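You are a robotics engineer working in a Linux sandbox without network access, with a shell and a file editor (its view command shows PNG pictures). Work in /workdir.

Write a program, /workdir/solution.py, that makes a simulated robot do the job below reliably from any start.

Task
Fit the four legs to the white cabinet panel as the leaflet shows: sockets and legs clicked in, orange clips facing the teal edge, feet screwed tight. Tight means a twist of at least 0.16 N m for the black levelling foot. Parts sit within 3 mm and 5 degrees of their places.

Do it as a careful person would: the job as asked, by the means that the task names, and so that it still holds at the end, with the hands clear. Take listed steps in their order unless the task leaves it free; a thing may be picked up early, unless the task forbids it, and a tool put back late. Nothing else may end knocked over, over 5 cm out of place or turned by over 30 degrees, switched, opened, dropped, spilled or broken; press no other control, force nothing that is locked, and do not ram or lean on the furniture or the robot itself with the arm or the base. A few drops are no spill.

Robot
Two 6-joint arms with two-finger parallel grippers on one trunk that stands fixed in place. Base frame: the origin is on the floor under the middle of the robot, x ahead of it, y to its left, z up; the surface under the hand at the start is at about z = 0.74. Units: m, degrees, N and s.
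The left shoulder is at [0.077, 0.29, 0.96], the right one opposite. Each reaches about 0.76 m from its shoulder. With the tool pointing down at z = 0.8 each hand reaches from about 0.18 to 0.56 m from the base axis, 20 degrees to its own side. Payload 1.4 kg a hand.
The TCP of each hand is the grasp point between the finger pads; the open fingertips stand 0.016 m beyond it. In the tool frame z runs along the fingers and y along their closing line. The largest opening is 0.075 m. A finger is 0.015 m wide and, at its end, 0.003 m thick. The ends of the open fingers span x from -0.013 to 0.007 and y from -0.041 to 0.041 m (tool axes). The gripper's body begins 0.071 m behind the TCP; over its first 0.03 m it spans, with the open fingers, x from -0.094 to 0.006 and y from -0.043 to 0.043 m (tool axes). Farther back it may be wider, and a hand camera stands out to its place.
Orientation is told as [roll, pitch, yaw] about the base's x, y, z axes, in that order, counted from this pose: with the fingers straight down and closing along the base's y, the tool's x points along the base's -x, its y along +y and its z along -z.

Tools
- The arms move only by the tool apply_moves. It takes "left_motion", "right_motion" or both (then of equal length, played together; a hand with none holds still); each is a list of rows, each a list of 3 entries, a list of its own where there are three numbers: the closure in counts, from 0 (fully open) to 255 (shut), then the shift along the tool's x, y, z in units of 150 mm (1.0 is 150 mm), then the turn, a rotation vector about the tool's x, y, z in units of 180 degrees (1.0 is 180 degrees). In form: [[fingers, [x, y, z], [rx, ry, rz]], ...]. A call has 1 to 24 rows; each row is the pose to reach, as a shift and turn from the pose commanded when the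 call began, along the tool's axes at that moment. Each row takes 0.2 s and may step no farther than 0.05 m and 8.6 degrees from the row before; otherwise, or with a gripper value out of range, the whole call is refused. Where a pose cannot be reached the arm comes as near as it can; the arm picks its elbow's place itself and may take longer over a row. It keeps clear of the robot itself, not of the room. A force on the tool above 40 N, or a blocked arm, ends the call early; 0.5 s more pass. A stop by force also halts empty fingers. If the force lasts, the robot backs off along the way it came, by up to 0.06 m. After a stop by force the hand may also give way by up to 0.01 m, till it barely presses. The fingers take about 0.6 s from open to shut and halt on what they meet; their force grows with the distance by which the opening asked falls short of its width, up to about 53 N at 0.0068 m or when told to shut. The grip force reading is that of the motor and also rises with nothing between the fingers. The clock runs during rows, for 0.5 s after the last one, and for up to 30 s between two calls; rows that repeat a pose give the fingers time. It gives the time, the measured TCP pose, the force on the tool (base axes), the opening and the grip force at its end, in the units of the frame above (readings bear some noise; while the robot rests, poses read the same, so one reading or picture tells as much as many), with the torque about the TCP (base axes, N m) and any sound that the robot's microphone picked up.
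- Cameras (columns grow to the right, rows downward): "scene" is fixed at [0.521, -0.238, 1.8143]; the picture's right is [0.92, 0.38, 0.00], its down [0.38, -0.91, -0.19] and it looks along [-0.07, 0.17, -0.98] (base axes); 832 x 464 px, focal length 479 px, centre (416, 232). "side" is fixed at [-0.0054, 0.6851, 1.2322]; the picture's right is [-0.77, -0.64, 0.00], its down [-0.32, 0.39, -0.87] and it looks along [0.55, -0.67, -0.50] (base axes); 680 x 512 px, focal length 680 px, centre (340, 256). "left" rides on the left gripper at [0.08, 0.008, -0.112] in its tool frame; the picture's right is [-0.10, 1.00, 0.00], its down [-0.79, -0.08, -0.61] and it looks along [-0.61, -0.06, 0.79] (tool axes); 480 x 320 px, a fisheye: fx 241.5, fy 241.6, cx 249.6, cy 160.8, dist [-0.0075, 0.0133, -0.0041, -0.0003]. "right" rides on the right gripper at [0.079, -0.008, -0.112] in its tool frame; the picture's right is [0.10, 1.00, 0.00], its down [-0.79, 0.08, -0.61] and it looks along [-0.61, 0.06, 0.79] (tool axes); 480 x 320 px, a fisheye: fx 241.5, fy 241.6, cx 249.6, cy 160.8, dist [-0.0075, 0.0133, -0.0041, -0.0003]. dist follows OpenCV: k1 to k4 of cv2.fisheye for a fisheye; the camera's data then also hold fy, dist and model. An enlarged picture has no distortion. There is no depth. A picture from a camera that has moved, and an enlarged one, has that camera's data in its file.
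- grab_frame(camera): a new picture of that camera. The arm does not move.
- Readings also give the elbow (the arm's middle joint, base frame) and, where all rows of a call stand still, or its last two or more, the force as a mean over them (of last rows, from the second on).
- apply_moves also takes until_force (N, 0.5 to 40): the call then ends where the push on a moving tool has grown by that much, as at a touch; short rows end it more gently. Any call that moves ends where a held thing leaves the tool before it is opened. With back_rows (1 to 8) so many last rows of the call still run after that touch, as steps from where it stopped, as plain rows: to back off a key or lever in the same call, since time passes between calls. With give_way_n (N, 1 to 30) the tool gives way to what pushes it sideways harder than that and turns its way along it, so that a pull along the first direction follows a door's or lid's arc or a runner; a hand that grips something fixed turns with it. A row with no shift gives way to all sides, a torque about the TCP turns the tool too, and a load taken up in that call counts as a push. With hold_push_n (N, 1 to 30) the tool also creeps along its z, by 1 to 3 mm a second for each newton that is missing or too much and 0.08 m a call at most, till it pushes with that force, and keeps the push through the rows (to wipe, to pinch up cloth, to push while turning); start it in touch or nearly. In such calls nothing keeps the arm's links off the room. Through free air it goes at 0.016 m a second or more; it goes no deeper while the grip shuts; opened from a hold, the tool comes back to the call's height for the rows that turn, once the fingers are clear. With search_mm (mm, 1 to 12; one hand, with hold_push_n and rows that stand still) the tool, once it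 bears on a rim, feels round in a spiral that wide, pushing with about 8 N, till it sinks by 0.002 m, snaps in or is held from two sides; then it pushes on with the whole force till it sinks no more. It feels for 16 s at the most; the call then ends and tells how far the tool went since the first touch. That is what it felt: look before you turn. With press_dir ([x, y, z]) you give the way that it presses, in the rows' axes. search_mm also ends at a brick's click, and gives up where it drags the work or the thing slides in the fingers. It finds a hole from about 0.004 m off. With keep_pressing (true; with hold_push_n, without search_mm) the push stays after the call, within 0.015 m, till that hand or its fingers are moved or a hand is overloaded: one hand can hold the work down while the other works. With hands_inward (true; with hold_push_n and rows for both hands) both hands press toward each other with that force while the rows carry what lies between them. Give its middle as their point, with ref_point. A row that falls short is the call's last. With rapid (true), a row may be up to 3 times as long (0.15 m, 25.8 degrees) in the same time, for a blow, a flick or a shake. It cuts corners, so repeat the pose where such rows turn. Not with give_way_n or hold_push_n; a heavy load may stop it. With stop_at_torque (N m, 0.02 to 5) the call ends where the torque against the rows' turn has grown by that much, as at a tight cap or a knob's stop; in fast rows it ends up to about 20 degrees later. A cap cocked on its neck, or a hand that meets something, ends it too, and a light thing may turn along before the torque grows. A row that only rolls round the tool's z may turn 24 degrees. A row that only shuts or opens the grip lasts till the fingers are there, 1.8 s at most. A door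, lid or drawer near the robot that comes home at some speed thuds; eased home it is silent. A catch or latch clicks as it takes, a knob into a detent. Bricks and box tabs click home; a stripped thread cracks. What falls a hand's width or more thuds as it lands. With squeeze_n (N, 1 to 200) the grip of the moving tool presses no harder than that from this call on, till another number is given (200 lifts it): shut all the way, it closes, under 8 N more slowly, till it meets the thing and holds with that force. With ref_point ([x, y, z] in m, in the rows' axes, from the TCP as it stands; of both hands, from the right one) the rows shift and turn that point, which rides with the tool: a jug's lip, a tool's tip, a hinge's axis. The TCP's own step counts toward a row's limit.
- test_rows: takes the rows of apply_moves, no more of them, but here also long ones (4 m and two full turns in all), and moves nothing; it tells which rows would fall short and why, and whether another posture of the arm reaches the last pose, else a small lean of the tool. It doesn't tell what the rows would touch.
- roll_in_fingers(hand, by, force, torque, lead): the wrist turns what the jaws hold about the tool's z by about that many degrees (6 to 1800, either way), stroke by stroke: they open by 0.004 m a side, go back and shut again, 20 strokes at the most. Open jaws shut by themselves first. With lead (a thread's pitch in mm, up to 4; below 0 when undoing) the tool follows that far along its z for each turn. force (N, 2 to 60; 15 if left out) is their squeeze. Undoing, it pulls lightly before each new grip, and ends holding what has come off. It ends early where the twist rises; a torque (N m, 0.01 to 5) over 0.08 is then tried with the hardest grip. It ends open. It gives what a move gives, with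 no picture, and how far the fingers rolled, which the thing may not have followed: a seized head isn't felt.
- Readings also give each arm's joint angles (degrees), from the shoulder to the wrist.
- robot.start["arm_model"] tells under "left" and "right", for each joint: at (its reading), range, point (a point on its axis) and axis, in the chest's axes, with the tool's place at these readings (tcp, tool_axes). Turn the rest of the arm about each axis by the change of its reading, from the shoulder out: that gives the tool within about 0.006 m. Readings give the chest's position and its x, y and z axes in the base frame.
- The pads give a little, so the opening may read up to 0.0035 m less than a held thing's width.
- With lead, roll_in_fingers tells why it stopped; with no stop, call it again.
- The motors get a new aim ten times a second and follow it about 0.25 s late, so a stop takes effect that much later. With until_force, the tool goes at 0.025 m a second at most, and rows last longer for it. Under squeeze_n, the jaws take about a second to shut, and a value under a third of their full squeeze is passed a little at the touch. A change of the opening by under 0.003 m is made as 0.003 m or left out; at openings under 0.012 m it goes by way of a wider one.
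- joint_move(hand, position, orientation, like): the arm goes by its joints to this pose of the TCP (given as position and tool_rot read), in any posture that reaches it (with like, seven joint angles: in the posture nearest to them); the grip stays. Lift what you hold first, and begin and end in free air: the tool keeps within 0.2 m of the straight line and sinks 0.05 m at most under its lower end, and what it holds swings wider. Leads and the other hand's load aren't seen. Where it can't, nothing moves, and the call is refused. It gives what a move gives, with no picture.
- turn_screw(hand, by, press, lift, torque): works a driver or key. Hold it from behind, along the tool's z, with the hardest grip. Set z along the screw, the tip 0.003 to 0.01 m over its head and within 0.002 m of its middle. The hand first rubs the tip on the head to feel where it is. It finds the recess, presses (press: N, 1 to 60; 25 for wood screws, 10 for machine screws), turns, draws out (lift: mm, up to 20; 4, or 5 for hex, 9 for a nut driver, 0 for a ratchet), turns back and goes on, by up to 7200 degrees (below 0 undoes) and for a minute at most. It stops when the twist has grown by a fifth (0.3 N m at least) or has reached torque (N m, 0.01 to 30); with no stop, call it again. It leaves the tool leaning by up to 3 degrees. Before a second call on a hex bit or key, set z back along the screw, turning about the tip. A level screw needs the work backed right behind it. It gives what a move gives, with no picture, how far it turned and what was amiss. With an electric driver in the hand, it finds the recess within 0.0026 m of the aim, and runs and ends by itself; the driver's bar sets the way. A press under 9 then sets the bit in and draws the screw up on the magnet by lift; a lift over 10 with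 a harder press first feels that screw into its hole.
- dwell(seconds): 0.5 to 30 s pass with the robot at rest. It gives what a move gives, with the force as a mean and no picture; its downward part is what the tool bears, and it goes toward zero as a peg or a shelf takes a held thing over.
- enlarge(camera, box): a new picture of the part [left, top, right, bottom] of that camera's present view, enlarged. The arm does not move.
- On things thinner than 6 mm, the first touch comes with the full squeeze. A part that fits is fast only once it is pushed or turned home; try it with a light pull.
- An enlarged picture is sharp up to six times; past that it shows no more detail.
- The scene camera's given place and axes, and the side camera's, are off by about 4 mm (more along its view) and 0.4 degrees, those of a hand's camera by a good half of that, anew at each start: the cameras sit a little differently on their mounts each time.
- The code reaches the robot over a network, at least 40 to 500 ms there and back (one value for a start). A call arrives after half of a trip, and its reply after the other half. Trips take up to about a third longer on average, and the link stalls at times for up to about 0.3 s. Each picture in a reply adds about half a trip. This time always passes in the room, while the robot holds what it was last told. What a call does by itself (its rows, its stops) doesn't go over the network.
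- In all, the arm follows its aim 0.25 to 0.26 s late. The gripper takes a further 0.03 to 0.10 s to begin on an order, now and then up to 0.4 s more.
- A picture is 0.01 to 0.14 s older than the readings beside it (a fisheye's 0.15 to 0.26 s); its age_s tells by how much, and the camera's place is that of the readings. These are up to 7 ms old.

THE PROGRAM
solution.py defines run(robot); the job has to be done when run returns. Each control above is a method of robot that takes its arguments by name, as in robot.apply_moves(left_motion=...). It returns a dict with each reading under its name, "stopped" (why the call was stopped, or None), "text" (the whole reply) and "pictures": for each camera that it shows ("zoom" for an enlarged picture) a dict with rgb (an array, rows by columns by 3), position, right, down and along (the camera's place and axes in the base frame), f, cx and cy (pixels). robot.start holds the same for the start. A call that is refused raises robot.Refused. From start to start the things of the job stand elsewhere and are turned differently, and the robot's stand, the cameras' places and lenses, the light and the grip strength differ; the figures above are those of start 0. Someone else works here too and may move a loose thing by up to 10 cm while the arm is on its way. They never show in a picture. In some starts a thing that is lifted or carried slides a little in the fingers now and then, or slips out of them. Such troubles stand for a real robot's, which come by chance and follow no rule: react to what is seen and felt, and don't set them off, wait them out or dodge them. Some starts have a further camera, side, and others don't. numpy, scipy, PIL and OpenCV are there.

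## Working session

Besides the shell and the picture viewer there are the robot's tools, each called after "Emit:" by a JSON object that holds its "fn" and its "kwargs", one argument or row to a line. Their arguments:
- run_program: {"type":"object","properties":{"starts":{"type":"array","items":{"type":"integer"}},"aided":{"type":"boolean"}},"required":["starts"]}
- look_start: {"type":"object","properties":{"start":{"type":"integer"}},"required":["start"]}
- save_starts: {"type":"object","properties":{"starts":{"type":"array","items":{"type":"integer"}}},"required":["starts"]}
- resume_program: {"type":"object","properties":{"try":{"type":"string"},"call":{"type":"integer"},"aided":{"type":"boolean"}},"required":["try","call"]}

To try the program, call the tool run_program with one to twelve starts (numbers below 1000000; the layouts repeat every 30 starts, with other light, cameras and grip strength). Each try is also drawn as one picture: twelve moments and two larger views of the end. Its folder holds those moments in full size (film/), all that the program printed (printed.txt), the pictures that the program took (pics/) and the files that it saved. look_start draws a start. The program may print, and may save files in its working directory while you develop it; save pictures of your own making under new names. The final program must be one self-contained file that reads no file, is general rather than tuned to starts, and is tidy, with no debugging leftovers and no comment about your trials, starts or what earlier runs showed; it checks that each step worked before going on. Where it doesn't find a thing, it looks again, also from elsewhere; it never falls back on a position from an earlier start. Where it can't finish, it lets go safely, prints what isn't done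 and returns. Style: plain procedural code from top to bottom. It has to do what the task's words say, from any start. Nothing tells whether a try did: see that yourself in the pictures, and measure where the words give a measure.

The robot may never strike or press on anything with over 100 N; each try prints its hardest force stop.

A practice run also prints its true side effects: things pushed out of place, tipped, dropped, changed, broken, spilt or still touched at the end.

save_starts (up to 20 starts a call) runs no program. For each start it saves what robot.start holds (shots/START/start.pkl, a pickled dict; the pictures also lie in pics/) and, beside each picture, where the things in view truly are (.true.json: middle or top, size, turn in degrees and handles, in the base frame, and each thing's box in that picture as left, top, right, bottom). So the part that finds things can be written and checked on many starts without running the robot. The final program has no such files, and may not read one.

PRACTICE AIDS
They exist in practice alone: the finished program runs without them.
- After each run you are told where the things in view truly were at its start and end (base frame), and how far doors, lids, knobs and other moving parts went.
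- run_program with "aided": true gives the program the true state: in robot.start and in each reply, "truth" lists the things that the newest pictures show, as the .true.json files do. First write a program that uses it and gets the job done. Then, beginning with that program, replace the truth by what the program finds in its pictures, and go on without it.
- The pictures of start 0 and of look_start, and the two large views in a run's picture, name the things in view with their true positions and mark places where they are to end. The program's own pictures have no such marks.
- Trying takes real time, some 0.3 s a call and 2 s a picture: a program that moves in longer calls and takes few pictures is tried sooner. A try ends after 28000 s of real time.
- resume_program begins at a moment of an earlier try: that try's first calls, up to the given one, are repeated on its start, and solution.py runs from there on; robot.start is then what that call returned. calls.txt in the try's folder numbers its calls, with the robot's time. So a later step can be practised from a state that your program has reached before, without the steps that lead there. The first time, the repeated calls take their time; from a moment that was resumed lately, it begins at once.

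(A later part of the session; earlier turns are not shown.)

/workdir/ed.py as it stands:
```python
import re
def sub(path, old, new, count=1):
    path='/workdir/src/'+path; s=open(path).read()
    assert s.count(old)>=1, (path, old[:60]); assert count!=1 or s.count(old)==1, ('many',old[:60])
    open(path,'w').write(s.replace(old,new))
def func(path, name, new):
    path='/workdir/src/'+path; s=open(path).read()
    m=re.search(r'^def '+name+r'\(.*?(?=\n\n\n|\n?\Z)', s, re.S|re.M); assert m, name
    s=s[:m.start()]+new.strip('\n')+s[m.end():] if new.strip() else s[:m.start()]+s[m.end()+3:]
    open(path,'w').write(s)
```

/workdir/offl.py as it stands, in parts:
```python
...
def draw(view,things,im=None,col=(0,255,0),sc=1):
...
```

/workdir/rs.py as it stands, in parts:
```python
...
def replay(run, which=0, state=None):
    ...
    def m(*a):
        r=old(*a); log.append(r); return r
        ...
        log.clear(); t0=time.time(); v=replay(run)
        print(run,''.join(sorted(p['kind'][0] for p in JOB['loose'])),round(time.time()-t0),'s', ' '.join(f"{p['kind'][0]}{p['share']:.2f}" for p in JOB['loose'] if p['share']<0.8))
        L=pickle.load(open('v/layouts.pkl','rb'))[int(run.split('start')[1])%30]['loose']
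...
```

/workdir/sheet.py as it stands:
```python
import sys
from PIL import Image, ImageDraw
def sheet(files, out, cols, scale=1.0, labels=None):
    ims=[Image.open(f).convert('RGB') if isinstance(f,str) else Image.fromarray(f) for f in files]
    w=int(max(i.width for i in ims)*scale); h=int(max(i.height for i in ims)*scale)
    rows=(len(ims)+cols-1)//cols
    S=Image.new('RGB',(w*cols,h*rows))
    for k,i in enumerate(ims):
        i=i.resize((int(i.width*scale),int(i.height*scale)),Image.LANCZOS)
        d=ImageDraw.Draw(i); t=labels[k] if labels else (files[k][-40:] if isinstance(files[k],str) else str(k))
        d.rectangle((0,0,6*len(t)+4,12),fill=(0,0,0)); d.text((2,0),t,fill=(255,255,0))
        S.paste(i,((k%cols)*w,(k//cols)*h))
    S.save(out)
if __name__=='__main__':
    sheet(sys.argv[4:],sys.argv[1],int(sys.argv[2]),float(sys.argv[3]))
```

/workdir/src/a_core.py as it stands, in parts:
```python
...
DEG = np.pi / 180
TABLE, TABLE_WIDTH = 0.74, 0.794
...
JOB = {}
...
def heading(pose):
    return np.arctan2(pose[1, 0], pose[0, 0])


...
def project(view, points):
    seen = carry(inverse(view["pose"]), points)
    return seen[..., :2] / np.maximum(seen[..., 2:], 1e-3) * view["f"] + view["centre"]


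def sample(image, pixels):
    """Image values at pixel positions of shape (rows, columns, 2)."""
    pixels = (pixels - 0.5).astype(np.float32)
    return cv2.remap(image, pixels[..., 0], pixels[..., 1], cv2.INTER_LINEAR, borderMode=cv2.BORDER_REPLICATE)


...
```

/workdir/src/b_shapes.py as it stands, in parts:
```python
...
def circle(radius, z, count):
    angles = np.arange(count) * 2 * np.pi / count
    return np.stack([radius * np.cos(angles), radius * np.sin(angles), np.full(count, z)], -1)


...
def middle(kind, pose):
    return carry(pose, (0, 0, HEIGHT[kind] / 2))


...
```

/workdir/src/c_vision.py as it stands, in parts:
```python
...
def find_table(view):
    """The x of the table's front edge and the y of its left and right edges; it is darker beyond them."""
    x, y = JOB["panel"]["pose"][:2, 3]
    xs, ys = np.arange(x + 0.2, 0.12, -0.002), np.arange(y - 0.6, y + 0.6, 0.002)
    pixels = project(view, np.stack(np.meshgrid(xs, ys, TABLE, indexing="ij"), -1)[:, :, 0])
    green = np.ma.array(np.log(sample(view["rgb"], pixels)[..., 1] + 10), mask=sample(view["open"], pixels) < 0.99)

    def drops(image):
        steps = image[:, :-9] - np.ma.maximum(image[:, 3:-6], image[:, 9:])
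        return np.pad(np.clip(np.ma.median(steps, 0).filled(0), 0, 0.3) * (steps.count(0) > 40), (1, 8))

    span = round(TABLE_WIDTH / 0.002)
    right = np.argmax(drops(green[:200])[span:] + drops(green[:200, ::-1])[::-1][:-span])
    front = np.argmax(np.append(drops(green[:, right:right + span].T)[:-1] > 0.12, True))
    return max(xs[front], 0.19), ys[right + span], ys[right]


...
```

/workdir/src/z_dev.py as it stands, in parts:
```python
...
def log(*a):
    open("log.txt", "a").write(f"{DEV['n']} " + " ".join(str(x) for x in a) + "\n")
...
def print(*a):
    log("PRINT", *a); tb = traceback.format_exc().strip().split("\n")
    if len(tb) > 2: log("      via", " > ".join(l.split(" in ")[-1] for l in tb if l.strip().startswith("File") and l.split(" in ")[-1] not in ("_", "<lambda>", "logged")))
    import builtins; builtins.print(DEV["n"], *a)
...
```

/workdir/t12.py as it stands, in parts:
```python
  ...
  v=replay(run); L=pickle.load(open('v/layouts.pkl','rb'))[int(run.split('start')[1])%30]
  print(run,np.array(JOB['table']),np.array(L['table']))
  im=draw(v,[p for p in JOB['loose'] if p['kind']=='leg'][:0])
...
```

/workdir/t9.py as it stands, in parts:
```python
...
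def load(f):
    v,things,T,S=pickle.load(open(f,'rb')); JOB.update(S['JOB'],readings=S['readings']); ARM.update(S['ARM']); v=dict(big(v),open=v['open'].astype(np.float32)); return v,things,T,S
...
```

```bash
cd /workdir; for r in 018_start37 019_start49 019_start59; do python rs.py $r | grep "leg\|start\|np.f" | grep -v " 17[0-9] \| 180 \|\] [0-9] "; python - <<E
from offl import *
L=pickle.load(open('v/layouts.pkl','rb'))[int('$r'.split('start')[1])%30]
print([np.round(middle(p['kind'],p['pose']),3).tolist() for p in L['loose'] if p['kind']=='leg'])
E
done
```

```text
018_start37 ccffflllssss 7 s 
   leg [0.1997 0.2745 0.7561] 92 0.33 140 -26 False
   leg [ 0.1969 -0.3569  0.7557] 88 0.8 144 40 True
   leg [ 0.5134 -0.2093  0.7554] 89 0.84 144 52 True
   leg [0.2666 0.3644 0.7558] 88 1.0 157 74 True
(0.19, np.float64(0.36592296334051), np.float64(-0.4280770366594907))
[[0.178, 0.095, 0.756], [0.195, -0.357, 0.756], [0.268, 0.363, 0.756], [0.512, -0.211, 0.756]]
019_start49 ccfffflllssss 7 s l0.75
   leg [ 0.3749 -0.3798  0.756 ] 90 0.4 156 -16 False
   leg [0.564  0.2162 0.7555] 94 0.83 149 52 True
   leg [ 0.57   -0.1155  0.7549] 89 0.75 156 46 True
   leg [0.1878 0.2625 0.7552] 91 0.96 144 65 False
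   leg [ 0.2149 -0.1323  0.7557] 89 0.98 158 83 True
(0.19, np.float64(0.3651604479195173), np.float64(-0.4288395520804834))
[[0.184, 0.263, 0.756], [0.21, -0.132, 0.756], [0.559, 0.215, 0.756], [0.565, -0.116, 0.756]]
019_start59 ccfffflllssss 7 s l0.69
   leg [0.5339 0.2424 0.7718] 87 0.61 155 19 False
   leg [ 0.418  -0.33    0.7561] 90 0.35 156 -24 False
   leg [ 0.3383 -0.3858  0.756 ] 91 0.42 159 -16 False
   leg [0.5486 0.3761 0.7546] 91 0.99 151 72 True
   leg [0.5894 0.245  0.7557] 91 0.9 146 54 True
   leg [ 0.2798 -0.2521  0.7548] 90 0.69 157 38 True
(np.float64(0.2344675661654506), np.float64(0.41755964482566543), np.float64(-0.3764403551743353))
[[0.277, -0.252, 0.756], [0.55, 0.375, 0.756], [0.591, 0.244, 0.756], [0.703, -0.277, 0.756]]
```

```bash
cd /workdir; python - <<'E'
from ed import *
sub('c_vision.py','''    return max(xs[front], 0.19), ys[right + span], ys[right]''','''    return max(xs[front], 0.16), ys[right + span], ys[right]''')
E
cat > t10.py <<'E'
from rs import *
ims=[]; masks=[]
old=offl.blobs
def b(view,mask,*a): masks.append(mask>0); r=old(view,mask,*a); pts.extend(r); return r
offl.blobs=b
for run,P in eval(sys.argv[1]):
  masks.clear(); pts=[]; v=replay(run); im=draw(v,JOB['loose']); m=(np.dstack([masks[0],masks[1],1-v['open']])*255).astype(np.uint8)
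  for q in pts: cv2.circle(m,tuple(project(v,q).astype(int).tolist()),3,(255,255,255),-1)
  print(run,''.join(sorted(p['kind'][0] for p in JOB['loose'])))
  for p in P:
    c=project(v,np.array((*p,0.755))).astype(int); s=np.s_[max(c[1]-100,0):c[1]+100,max(c[0]-100,0):c[0]+100]
    ims+=[im[s],m[s]]
sheet(ims,'v/a.png',4,1.2)
E
python t10.py "[('018_start37',[(0.178,0.095)]),('019_start49',[(0.176,0.04),(0.184,0.263)]),('019_start59',[(0.703,-0.277)])]"
```

```text
018_start37 ccffffllllssss
019_start49 ccffffflllllsssss
019_start59 ccfffflllssss
```

View /workdir/v/a.png

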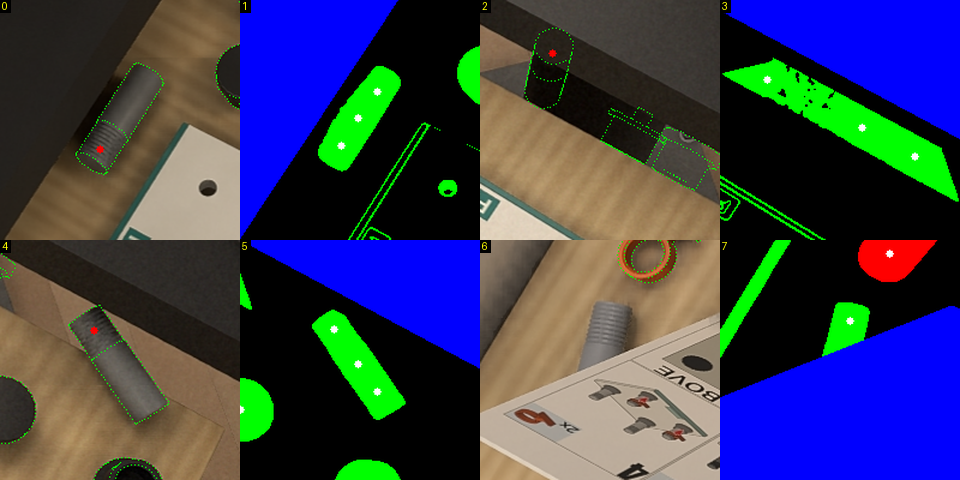

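```bash
cd /workdir; cat > t14.py <<'E'
from rs import *
def find_table(view):
    x, y = JOB["panel"]["pose"][:2, 3]
    xs, ys = np.arange(x + 0.2, 0.12, -0.002), np.arange(y - 0.6, y + 0.6, 0.002)
    pixels = project(view, np.stack(np.meshgrid(xs, ys, TABLE, indexing="ij"), -1)[:, :, 0])
    out=[]
    for mix in ((0,1,0),(-1,2,0),(-2,3,0)):
        green = np.ma.array(np.log(sample(view["rgb"], pixels) + 10)@mix, mask=sample(view["open"], pixels) < 0.99)
        def drops(image):
            steps = image[:, :-9] - np.ma.maximum(image[:, 3:-6], image[:, 9:])
            return np.pad(np.clip(np.ma.median(steps, 0).filled(0), 0, 0.3) * (steps.count(0) > 40), (1, 8))
        span = round(TABLE_WIDTH / 0.002)
        right = np.argmax(drops(green[:200])[span:] + drops(green[:200, ::-1])[::-1][:-span])
        d=drops(green[:, right:right + span].T)[:-1]; k=np.argmax(np.append(d>0.1,True)); 
        out.append(f"{xs[k]:.3f} peak {d[k:k+5].max() if k<len(d) else 0:.2f} before {d[:k-3].max():.2f} y {ys[right]:.3f}")
    print(run,' | '.join(out)); raise KeyError
offl.find_table=find_table
for run in sys.argv[1:]:
    try: replay(run)
    except KeyError: pass
E
python t14.py 027_start3 027_start0 027_start4 018_start37 019_start34 019_start35 019_start43 019_start44 019_start49 019_start50 019_start53 019_start59
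```

```text
027_start3 0.238 peak 0.27 before 0.04 y -0.371 | 0.236 peak 0.22 before 0.03 y -0.371 | 0.234 peak 0.23 before 0.03 y -0.373
027_start0 0.239 peak 0.30 before 0.02 y -0.431 | 0.239 peak 0.30 before 0.02 y -0.431 | 0.239 peak 0.30 before 0.02 y -0.431
027_start4 0.238 peak 0.30 before 0.01 y -0.376 | 0.238 peak 0.30 before 0.01 y -0.376 | 0.238 peak 0.30 before 0.01 y -0.376
018_start37 0.143 peak 0.30 before 0.04 y -0.428 | 0.143 peak 0.30 before 0.04 y -0.428 | 0.143 peak 0.30 before 0.04 y -0.574
019_start34 0.229 peak 0.30 before 0.01 y -0.375 | 0.229 peak 0.30 before 0.02 y -0.375 | 0.229 peak 0.30 before 0.02 y -0.377
019_start35 0.325 peak 0.30 before 0.01 y -0.472 | 0.325 peak 0.30 before 0.01 y -0.472 | 0.325 peak 0.30 before 0.01 y -0.472
019_start43 0.277 peak 0.30 before 0.01 y -0.530 | 0.277 peak 0.30 before 0.01 y -0.530 | 0.277 peak 0.30 before 0.01 y -0.530
019_start44 0.297 peak 0.26 before 0.04 y -0.381 | 0.297 peak 0.29 before 0.04 y -0.381 | 0.297 peak 0.30 before 0.03 y -0.381
019_start49 0.143 peak 0.30 before 0.03 y -0.429 | 0.143 peak 0.30 before 0.04 y -0.433 | 0.143 peak 0.30 before 0.06 y -0.433
019_start50 0.233 peak 0.30 before 0.02 y -0.383 | 0.233 peak 0.30 before 0.02 y -0.383 | 0.233 peak 0.30 before 0.02 y -0.383
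019_start53 0.288 peak 0.30 before 0.01 y -0.328 | 0.288 peak 0.30 before 0.02 y -0.330 | 0.288 peak 0.30 before 0.02 y -0.330
019_start59 0.236 peak 0.30 before 0.02 y -0.376 | 0.234 peak 0.30 before 0.02 y -0.376 | 0.234 peak 0.30 before 0.02 y -0.376
```

```bash
cd /workdir; python - <<'E'
s=open('t14.py').read()
s=s.replace("for mix in ((0,1,0),(-1,2,0),(-2,3,0)):","for mix,pc in (((0,1,0),70),((0,1,0),80),((-1,2,0),80)):").replace("np.ma.median(steps, 0).filled(0)","np.nan_to_num(np.nanpercentile(steps.filled(np.nan),pc,0))")
open('t14.py','w').write(s)
E
python t14.py 027_start3 027_start0 027_start4 018_start37 019_start34 019_start35 019_start43 019_start44 019_start49 019_start50 019_start53 019_start59 2>/dev/null
```

```text
027_start3 0.238 peak 0.30 before 0.09 y -0.369 | 0.508 peak 0.14 before 0.08 y -0.369 | 0.506 peak 0.11 before 0.09 y -0.369
027_start0 0.239 peak 0.30 before 0.05 y -0.431 | 0.239 peak 0.30 before 0.09 y -0.431 | 0.239 peak 0.30 before 0.08 y -0.431
027_start4 0.238 peak 0.30 before 0.05 y -0.376 | 0.238 peak 0.30 before 0.10 y -0.376 | 0.478 peak 0.11 before 0.07 y -0.376
018_start37 0.143 peak 0.30 before 0.06 y -0.426 | 0.143 peak 0.30 before 0.08 y -0.430 | 0.143 peak 0.30 before 0.09 y -0.430
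019_start34 0.229 peak 0.30 before 0.05 y -0.375 | 0.229 peak 0.30 before 0.10 y -0.377 | 0.229 peak 0.30 before 0.09 y -0.377
019_start35 0.325 peak 0.30 before 0.04 y -0.472 | 0.469 peak 0.11 before 0.07 y -0.472 | 0.613 peak 0.10 before 0.07 y -0.472
019_start43 0.277 peak 0.30 before 0.04 y -0.528 | 0.277 peak 0.30 before 0.07 y -0.528 | 0.277 peak 0.30 before 0.07 y -0.530
019_start44 0.297 peak 0.30 before 0.08 y -0.381 | 0.299 peak 0.30 before 0.10 y -0.381 | 0.525 peak 0.11 before 0.07 y -0.381
019_start49 0.187 peak 0.21 before 0.07 y -0.429 | 0.415 peak 0.10 before 0.06 y -0.429 | 0.417 peak 0.13 before 0.06 y -0.429
019_start50 0.235 peak 0.30 before 0.05 y -0.383 | 0.235 peak 0.30 before 0.08 y -0.383 | 0.599 peak 0.17 before 0.04 y -0.383
019_start53 0.288 peak 0.30 before 0.04 y -0.330 | 0.498 peak 0.22 before 0.05 y -0.330 | 0.498 peak 0.13 before 0.05 y -0.330
019_start59 0.236 peak 0.30 before 0.04 y -0.376 | 0.236 peak 0.30 before 0.06 y -0.374 | 0.236 peak 0.30 before 0.06 y -0.376
```

```bash
cd /workdir; python - <<'E'
from ed import *
func('c_vision.py','find_table','''
def find_table(view):
    """The x of the table's front edge and the y of its left and right edges; it is darker beyond them."""
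    x, y = JOB["panel"]["pose"][:2, 3]
    xs, ys = np.arange(x + 0.2, 0.12, -0.002), np.arange(y - 0.6, y + 0.6, 0.002)
    pixels = project(view, np.stack(np.meshgrid(xs, ys, TABLE, indexing="ij"), -1)[:, :, 0])
    green = np.ma.array(np.log(sample(view["rgb"], pixels)[..., 1] + 10), mask=sample(view["open"], pixels) < 0.99)

    def drops(image):
        steps = image[:, :-9] - np.ma.maximum(image[:, 3:-6], image[:, 9:])
        return np.pad(np.clip(steps / 0.1 - 0.5, 0, 1).mean(0).filled(0) * (steps.count(0) > 40), (1, 8))

    span = round(TABLE_WIDTH / 0.002)
    right = np.argmax(drops(green[:200])[span:] + drops(green[:200, ::-1])[::-1][:-span])
    fronts = drops(green[:, right:right + span].T) * (xs < x - 0.13)
    return max(xs[np.argmax(np.append(fronts[:-1] > 0.36, True))], 0.16), ys[right + span], ys[right]
''')
s=open('rs.py').read().replace("round(time.time()-t0),'s',","np.array(JOB['table']),"); open('rs.py','w').write(s)
E
python rs.py 027_start3 027_start0 027_start4 018_start37 019_start34 019_start35 019_start43 019_start44 019_start49 019_start50 019_start53 019_start59
```

```text
027_start3 ccffffllllssss [ 0.2378  0.4252 -0.3688] l0.79 l0.79 l0.61
027_start0 ccffffllllssss [ 0.2386  0.365  -0.429 ] 
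027_start4 ccffffllllssss [ 0.2376  0.4176 -0.3764] l0.76
018_start37 cffflllsss [ 0.16    0.2199 -0.5741] l0.79
019_start34 ccffffllllssss [ 0.2288  0.4169 -0.3771] 
019_start35 ccffffllllssss [ 0.3247  0.3217 -0.4723] 
019_start43 ccffffllllssss [ 0.2768  0.2636 -0.5304] 
019_start44 ccffffllllssss [ 0.2969  0.413  -0.381 ] 
019_start49 ccffffflllllsssss [ 0.16    0.3652 -0.4288] f0.55 s0.66 l0.75 l0.66
    BAD foot [0.1765 0.1195 0.7652] 73 0.55 0 vs foot 0.124 0 73
    BAD socket [0.1752 0.0707 0.7657] 113 0.66 32 vs foot 0.159 0 113
    BAD leg [ 0.1731 -0.0181  0.7899] 2 0.66 21 vs leg 0.124 90 91
019_start50 ccffffllllssss [ 0.2347  0.4107 -0.3833] l0.75
019_start53 ccffffllllssss [ 0.2876  0.4641 -0.3299] 
019_start59 ccfffflllssss [ 0.2365  0.4176 -0.3764] l0.69
```

```bash
cd /workdir; python - <<'E'
from offl import *
L=pickle.load(open('v/layouts.pkl','rb')); np.set_printoptions(precision=3)
print(np.array([[(l['table'][1]+l['table'][2])/2-l['panel']['pose'][1,3] for l in L.values()],[l['panel']['pose'][0,3]-l['table'][0] for l in L.values()],[l['panel']['pose'][0,3] for l in L.values()],[l['panel']['pose'][1,3] for l in L.values()],[heading(l['panel']['pose'])/DEG%360 for l in L.values()]]))
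E
```

```text
[[ -0.003  -0.001   0.003   0.001   0.007   0.005  -0.001  -0.001   0.001  -0.001   0.009  -0.001   0.009   0.009  -0.039  -0.003   0.001  -0.031
   -0.003   0.011  -0.011  -0.009   0.009  -0.011   0.007   0.009   0.001   0.045   0.011  -0.011]
 [  0.218   0.22    0.25    0.248   0.258   0.24    0.284   0.194   0.22    0.242   0.214   0.22    0.186   0.254   0.19    0.222   0.236   0.224
    0.214   0.274   0.23    0.276   0.262   0.26    0.26    0.188   0.22    0.26    0.222   0.188]
 [  0.455   0.505   0.435   0.481   0.494   0.574   0.405   0.355   0.555   0.527   0.398   0.455   0.421   0.538   0.474   0.455   0.52    0.459
    0.505   0.395   0.465   0.422   0.548   0.544   0.54    0.423   0.505   0.41    0.506   0.423]
 [ -0.03    0.07   -0.029   0.021   0.014  -0.086   0.02   -0.03   -0.08    0.069  -0.039  -0.03   -0.039  -0.139   0.059  -0.03    0.071   0.051
    0.07   -0.043   0.03   -0.022  -0.039   0.08    0.077   0.011   0.07   -0.074   0.059   0.031]
 [180.    180.    178.    178.    184.    180.    180.    180.    180.    179.    181.    180.    178.    175.    271.    180.    177.     90.
  180.    177.    179.    270.    183.    183.    185.    265.    180.     91.      0.    177.   ]]
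```

```bash
cd /workdir; python - <<'E'
from ed import *
func('c_vision.py','find_table','''
def find_table(view):
    """The x of the table's front edge and the y of its left and right edges; it is darker beyond them."""
    x, y = JOB["panel"]["pose"][:2, 3]
    xs, ys = np.arange(x + 0.2, 0.12, -0.002), np.arange(y - 0.52, y + 0.52, 0.002)
    pixels = project(view, np.stack(np.meshgrid(xs, ys, TABLE, indexing="ij"), -1)[:, :, 0])
    green = np.ma.array(np.log(sample(view["rgb"], pixels)[..., 1] + 10), mask=sample(view["open"], pixels) < 0.99)

    def drops(image):
        steps = np.ma.sort(image[:, :-9] - np.ma.maximum(image[:, 3:-6], image[:, 9:]), 0)
        usual = steps[steps.count(0) * 7 // 10, np.arange(steps.shape[1])].filled(0)
        return np.pad(np.clip(usual, 0, 0.3) * (steps.count(0) > 40), (1, 8))

    span = round(TABLE_WIDTH / 0.002)
    right = np.argmax(drops(green[:200])[span:] + drops(green[:200, ::-1])[::-1][:-span])
    fronts = drops(green[:, right:right + span].T) * (xs < x - 0.13)
    return max(xs[np.argmax(np.append(fronts[:-1] > 0.14, True))], 0.16), ys[right + span], ys[right]
''')
E
python rs.py 027_start3 027_start0 027_start4 018_start37 019_start34 019_start35 019_start43 019_start44 019_start49 019_start50 019_start53 019_start59
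```

```text
027_start3 ccffffllllssss [ 0.2378  0.4252 -0.3688] l0.79 l0.79 l0.61
027_start0 ccffffllllssss [ 0.2386  0.363  -0.431 ] 
027_start4 ccffffllllssss [ 0.2376  0.4176 -0.3764] l0.76
018_start37 ccffffllllssss [ 0.16    0.3679 -0.4261] l0.77
019_start34 ccffffllllssss [ 0.2288  0.4189 -0.3751] 
019_start35 ccffffllllssss [ 0.3247  0.3217 -0.4723] 
019_start43 ccffffllllssss [ 0.2768  0.2656 -0.5284] 
019_start44 ccffffllllssss [ 0.2969  0.413  -0.381 ] 
019_start49 ccffffllllssss [ 0.1867  0.3652 -0.4288] l0.75
019_start50 ccffffllllssss [ 0.2347  0.4107 -0.3833] l0.75
019_start53 ccffffllllssss [ 0.2876  0.4641 -0.3299] 
019_start59 ccfffflllssss [ 0.2365  0.4176 -0.3764] l0.69
```

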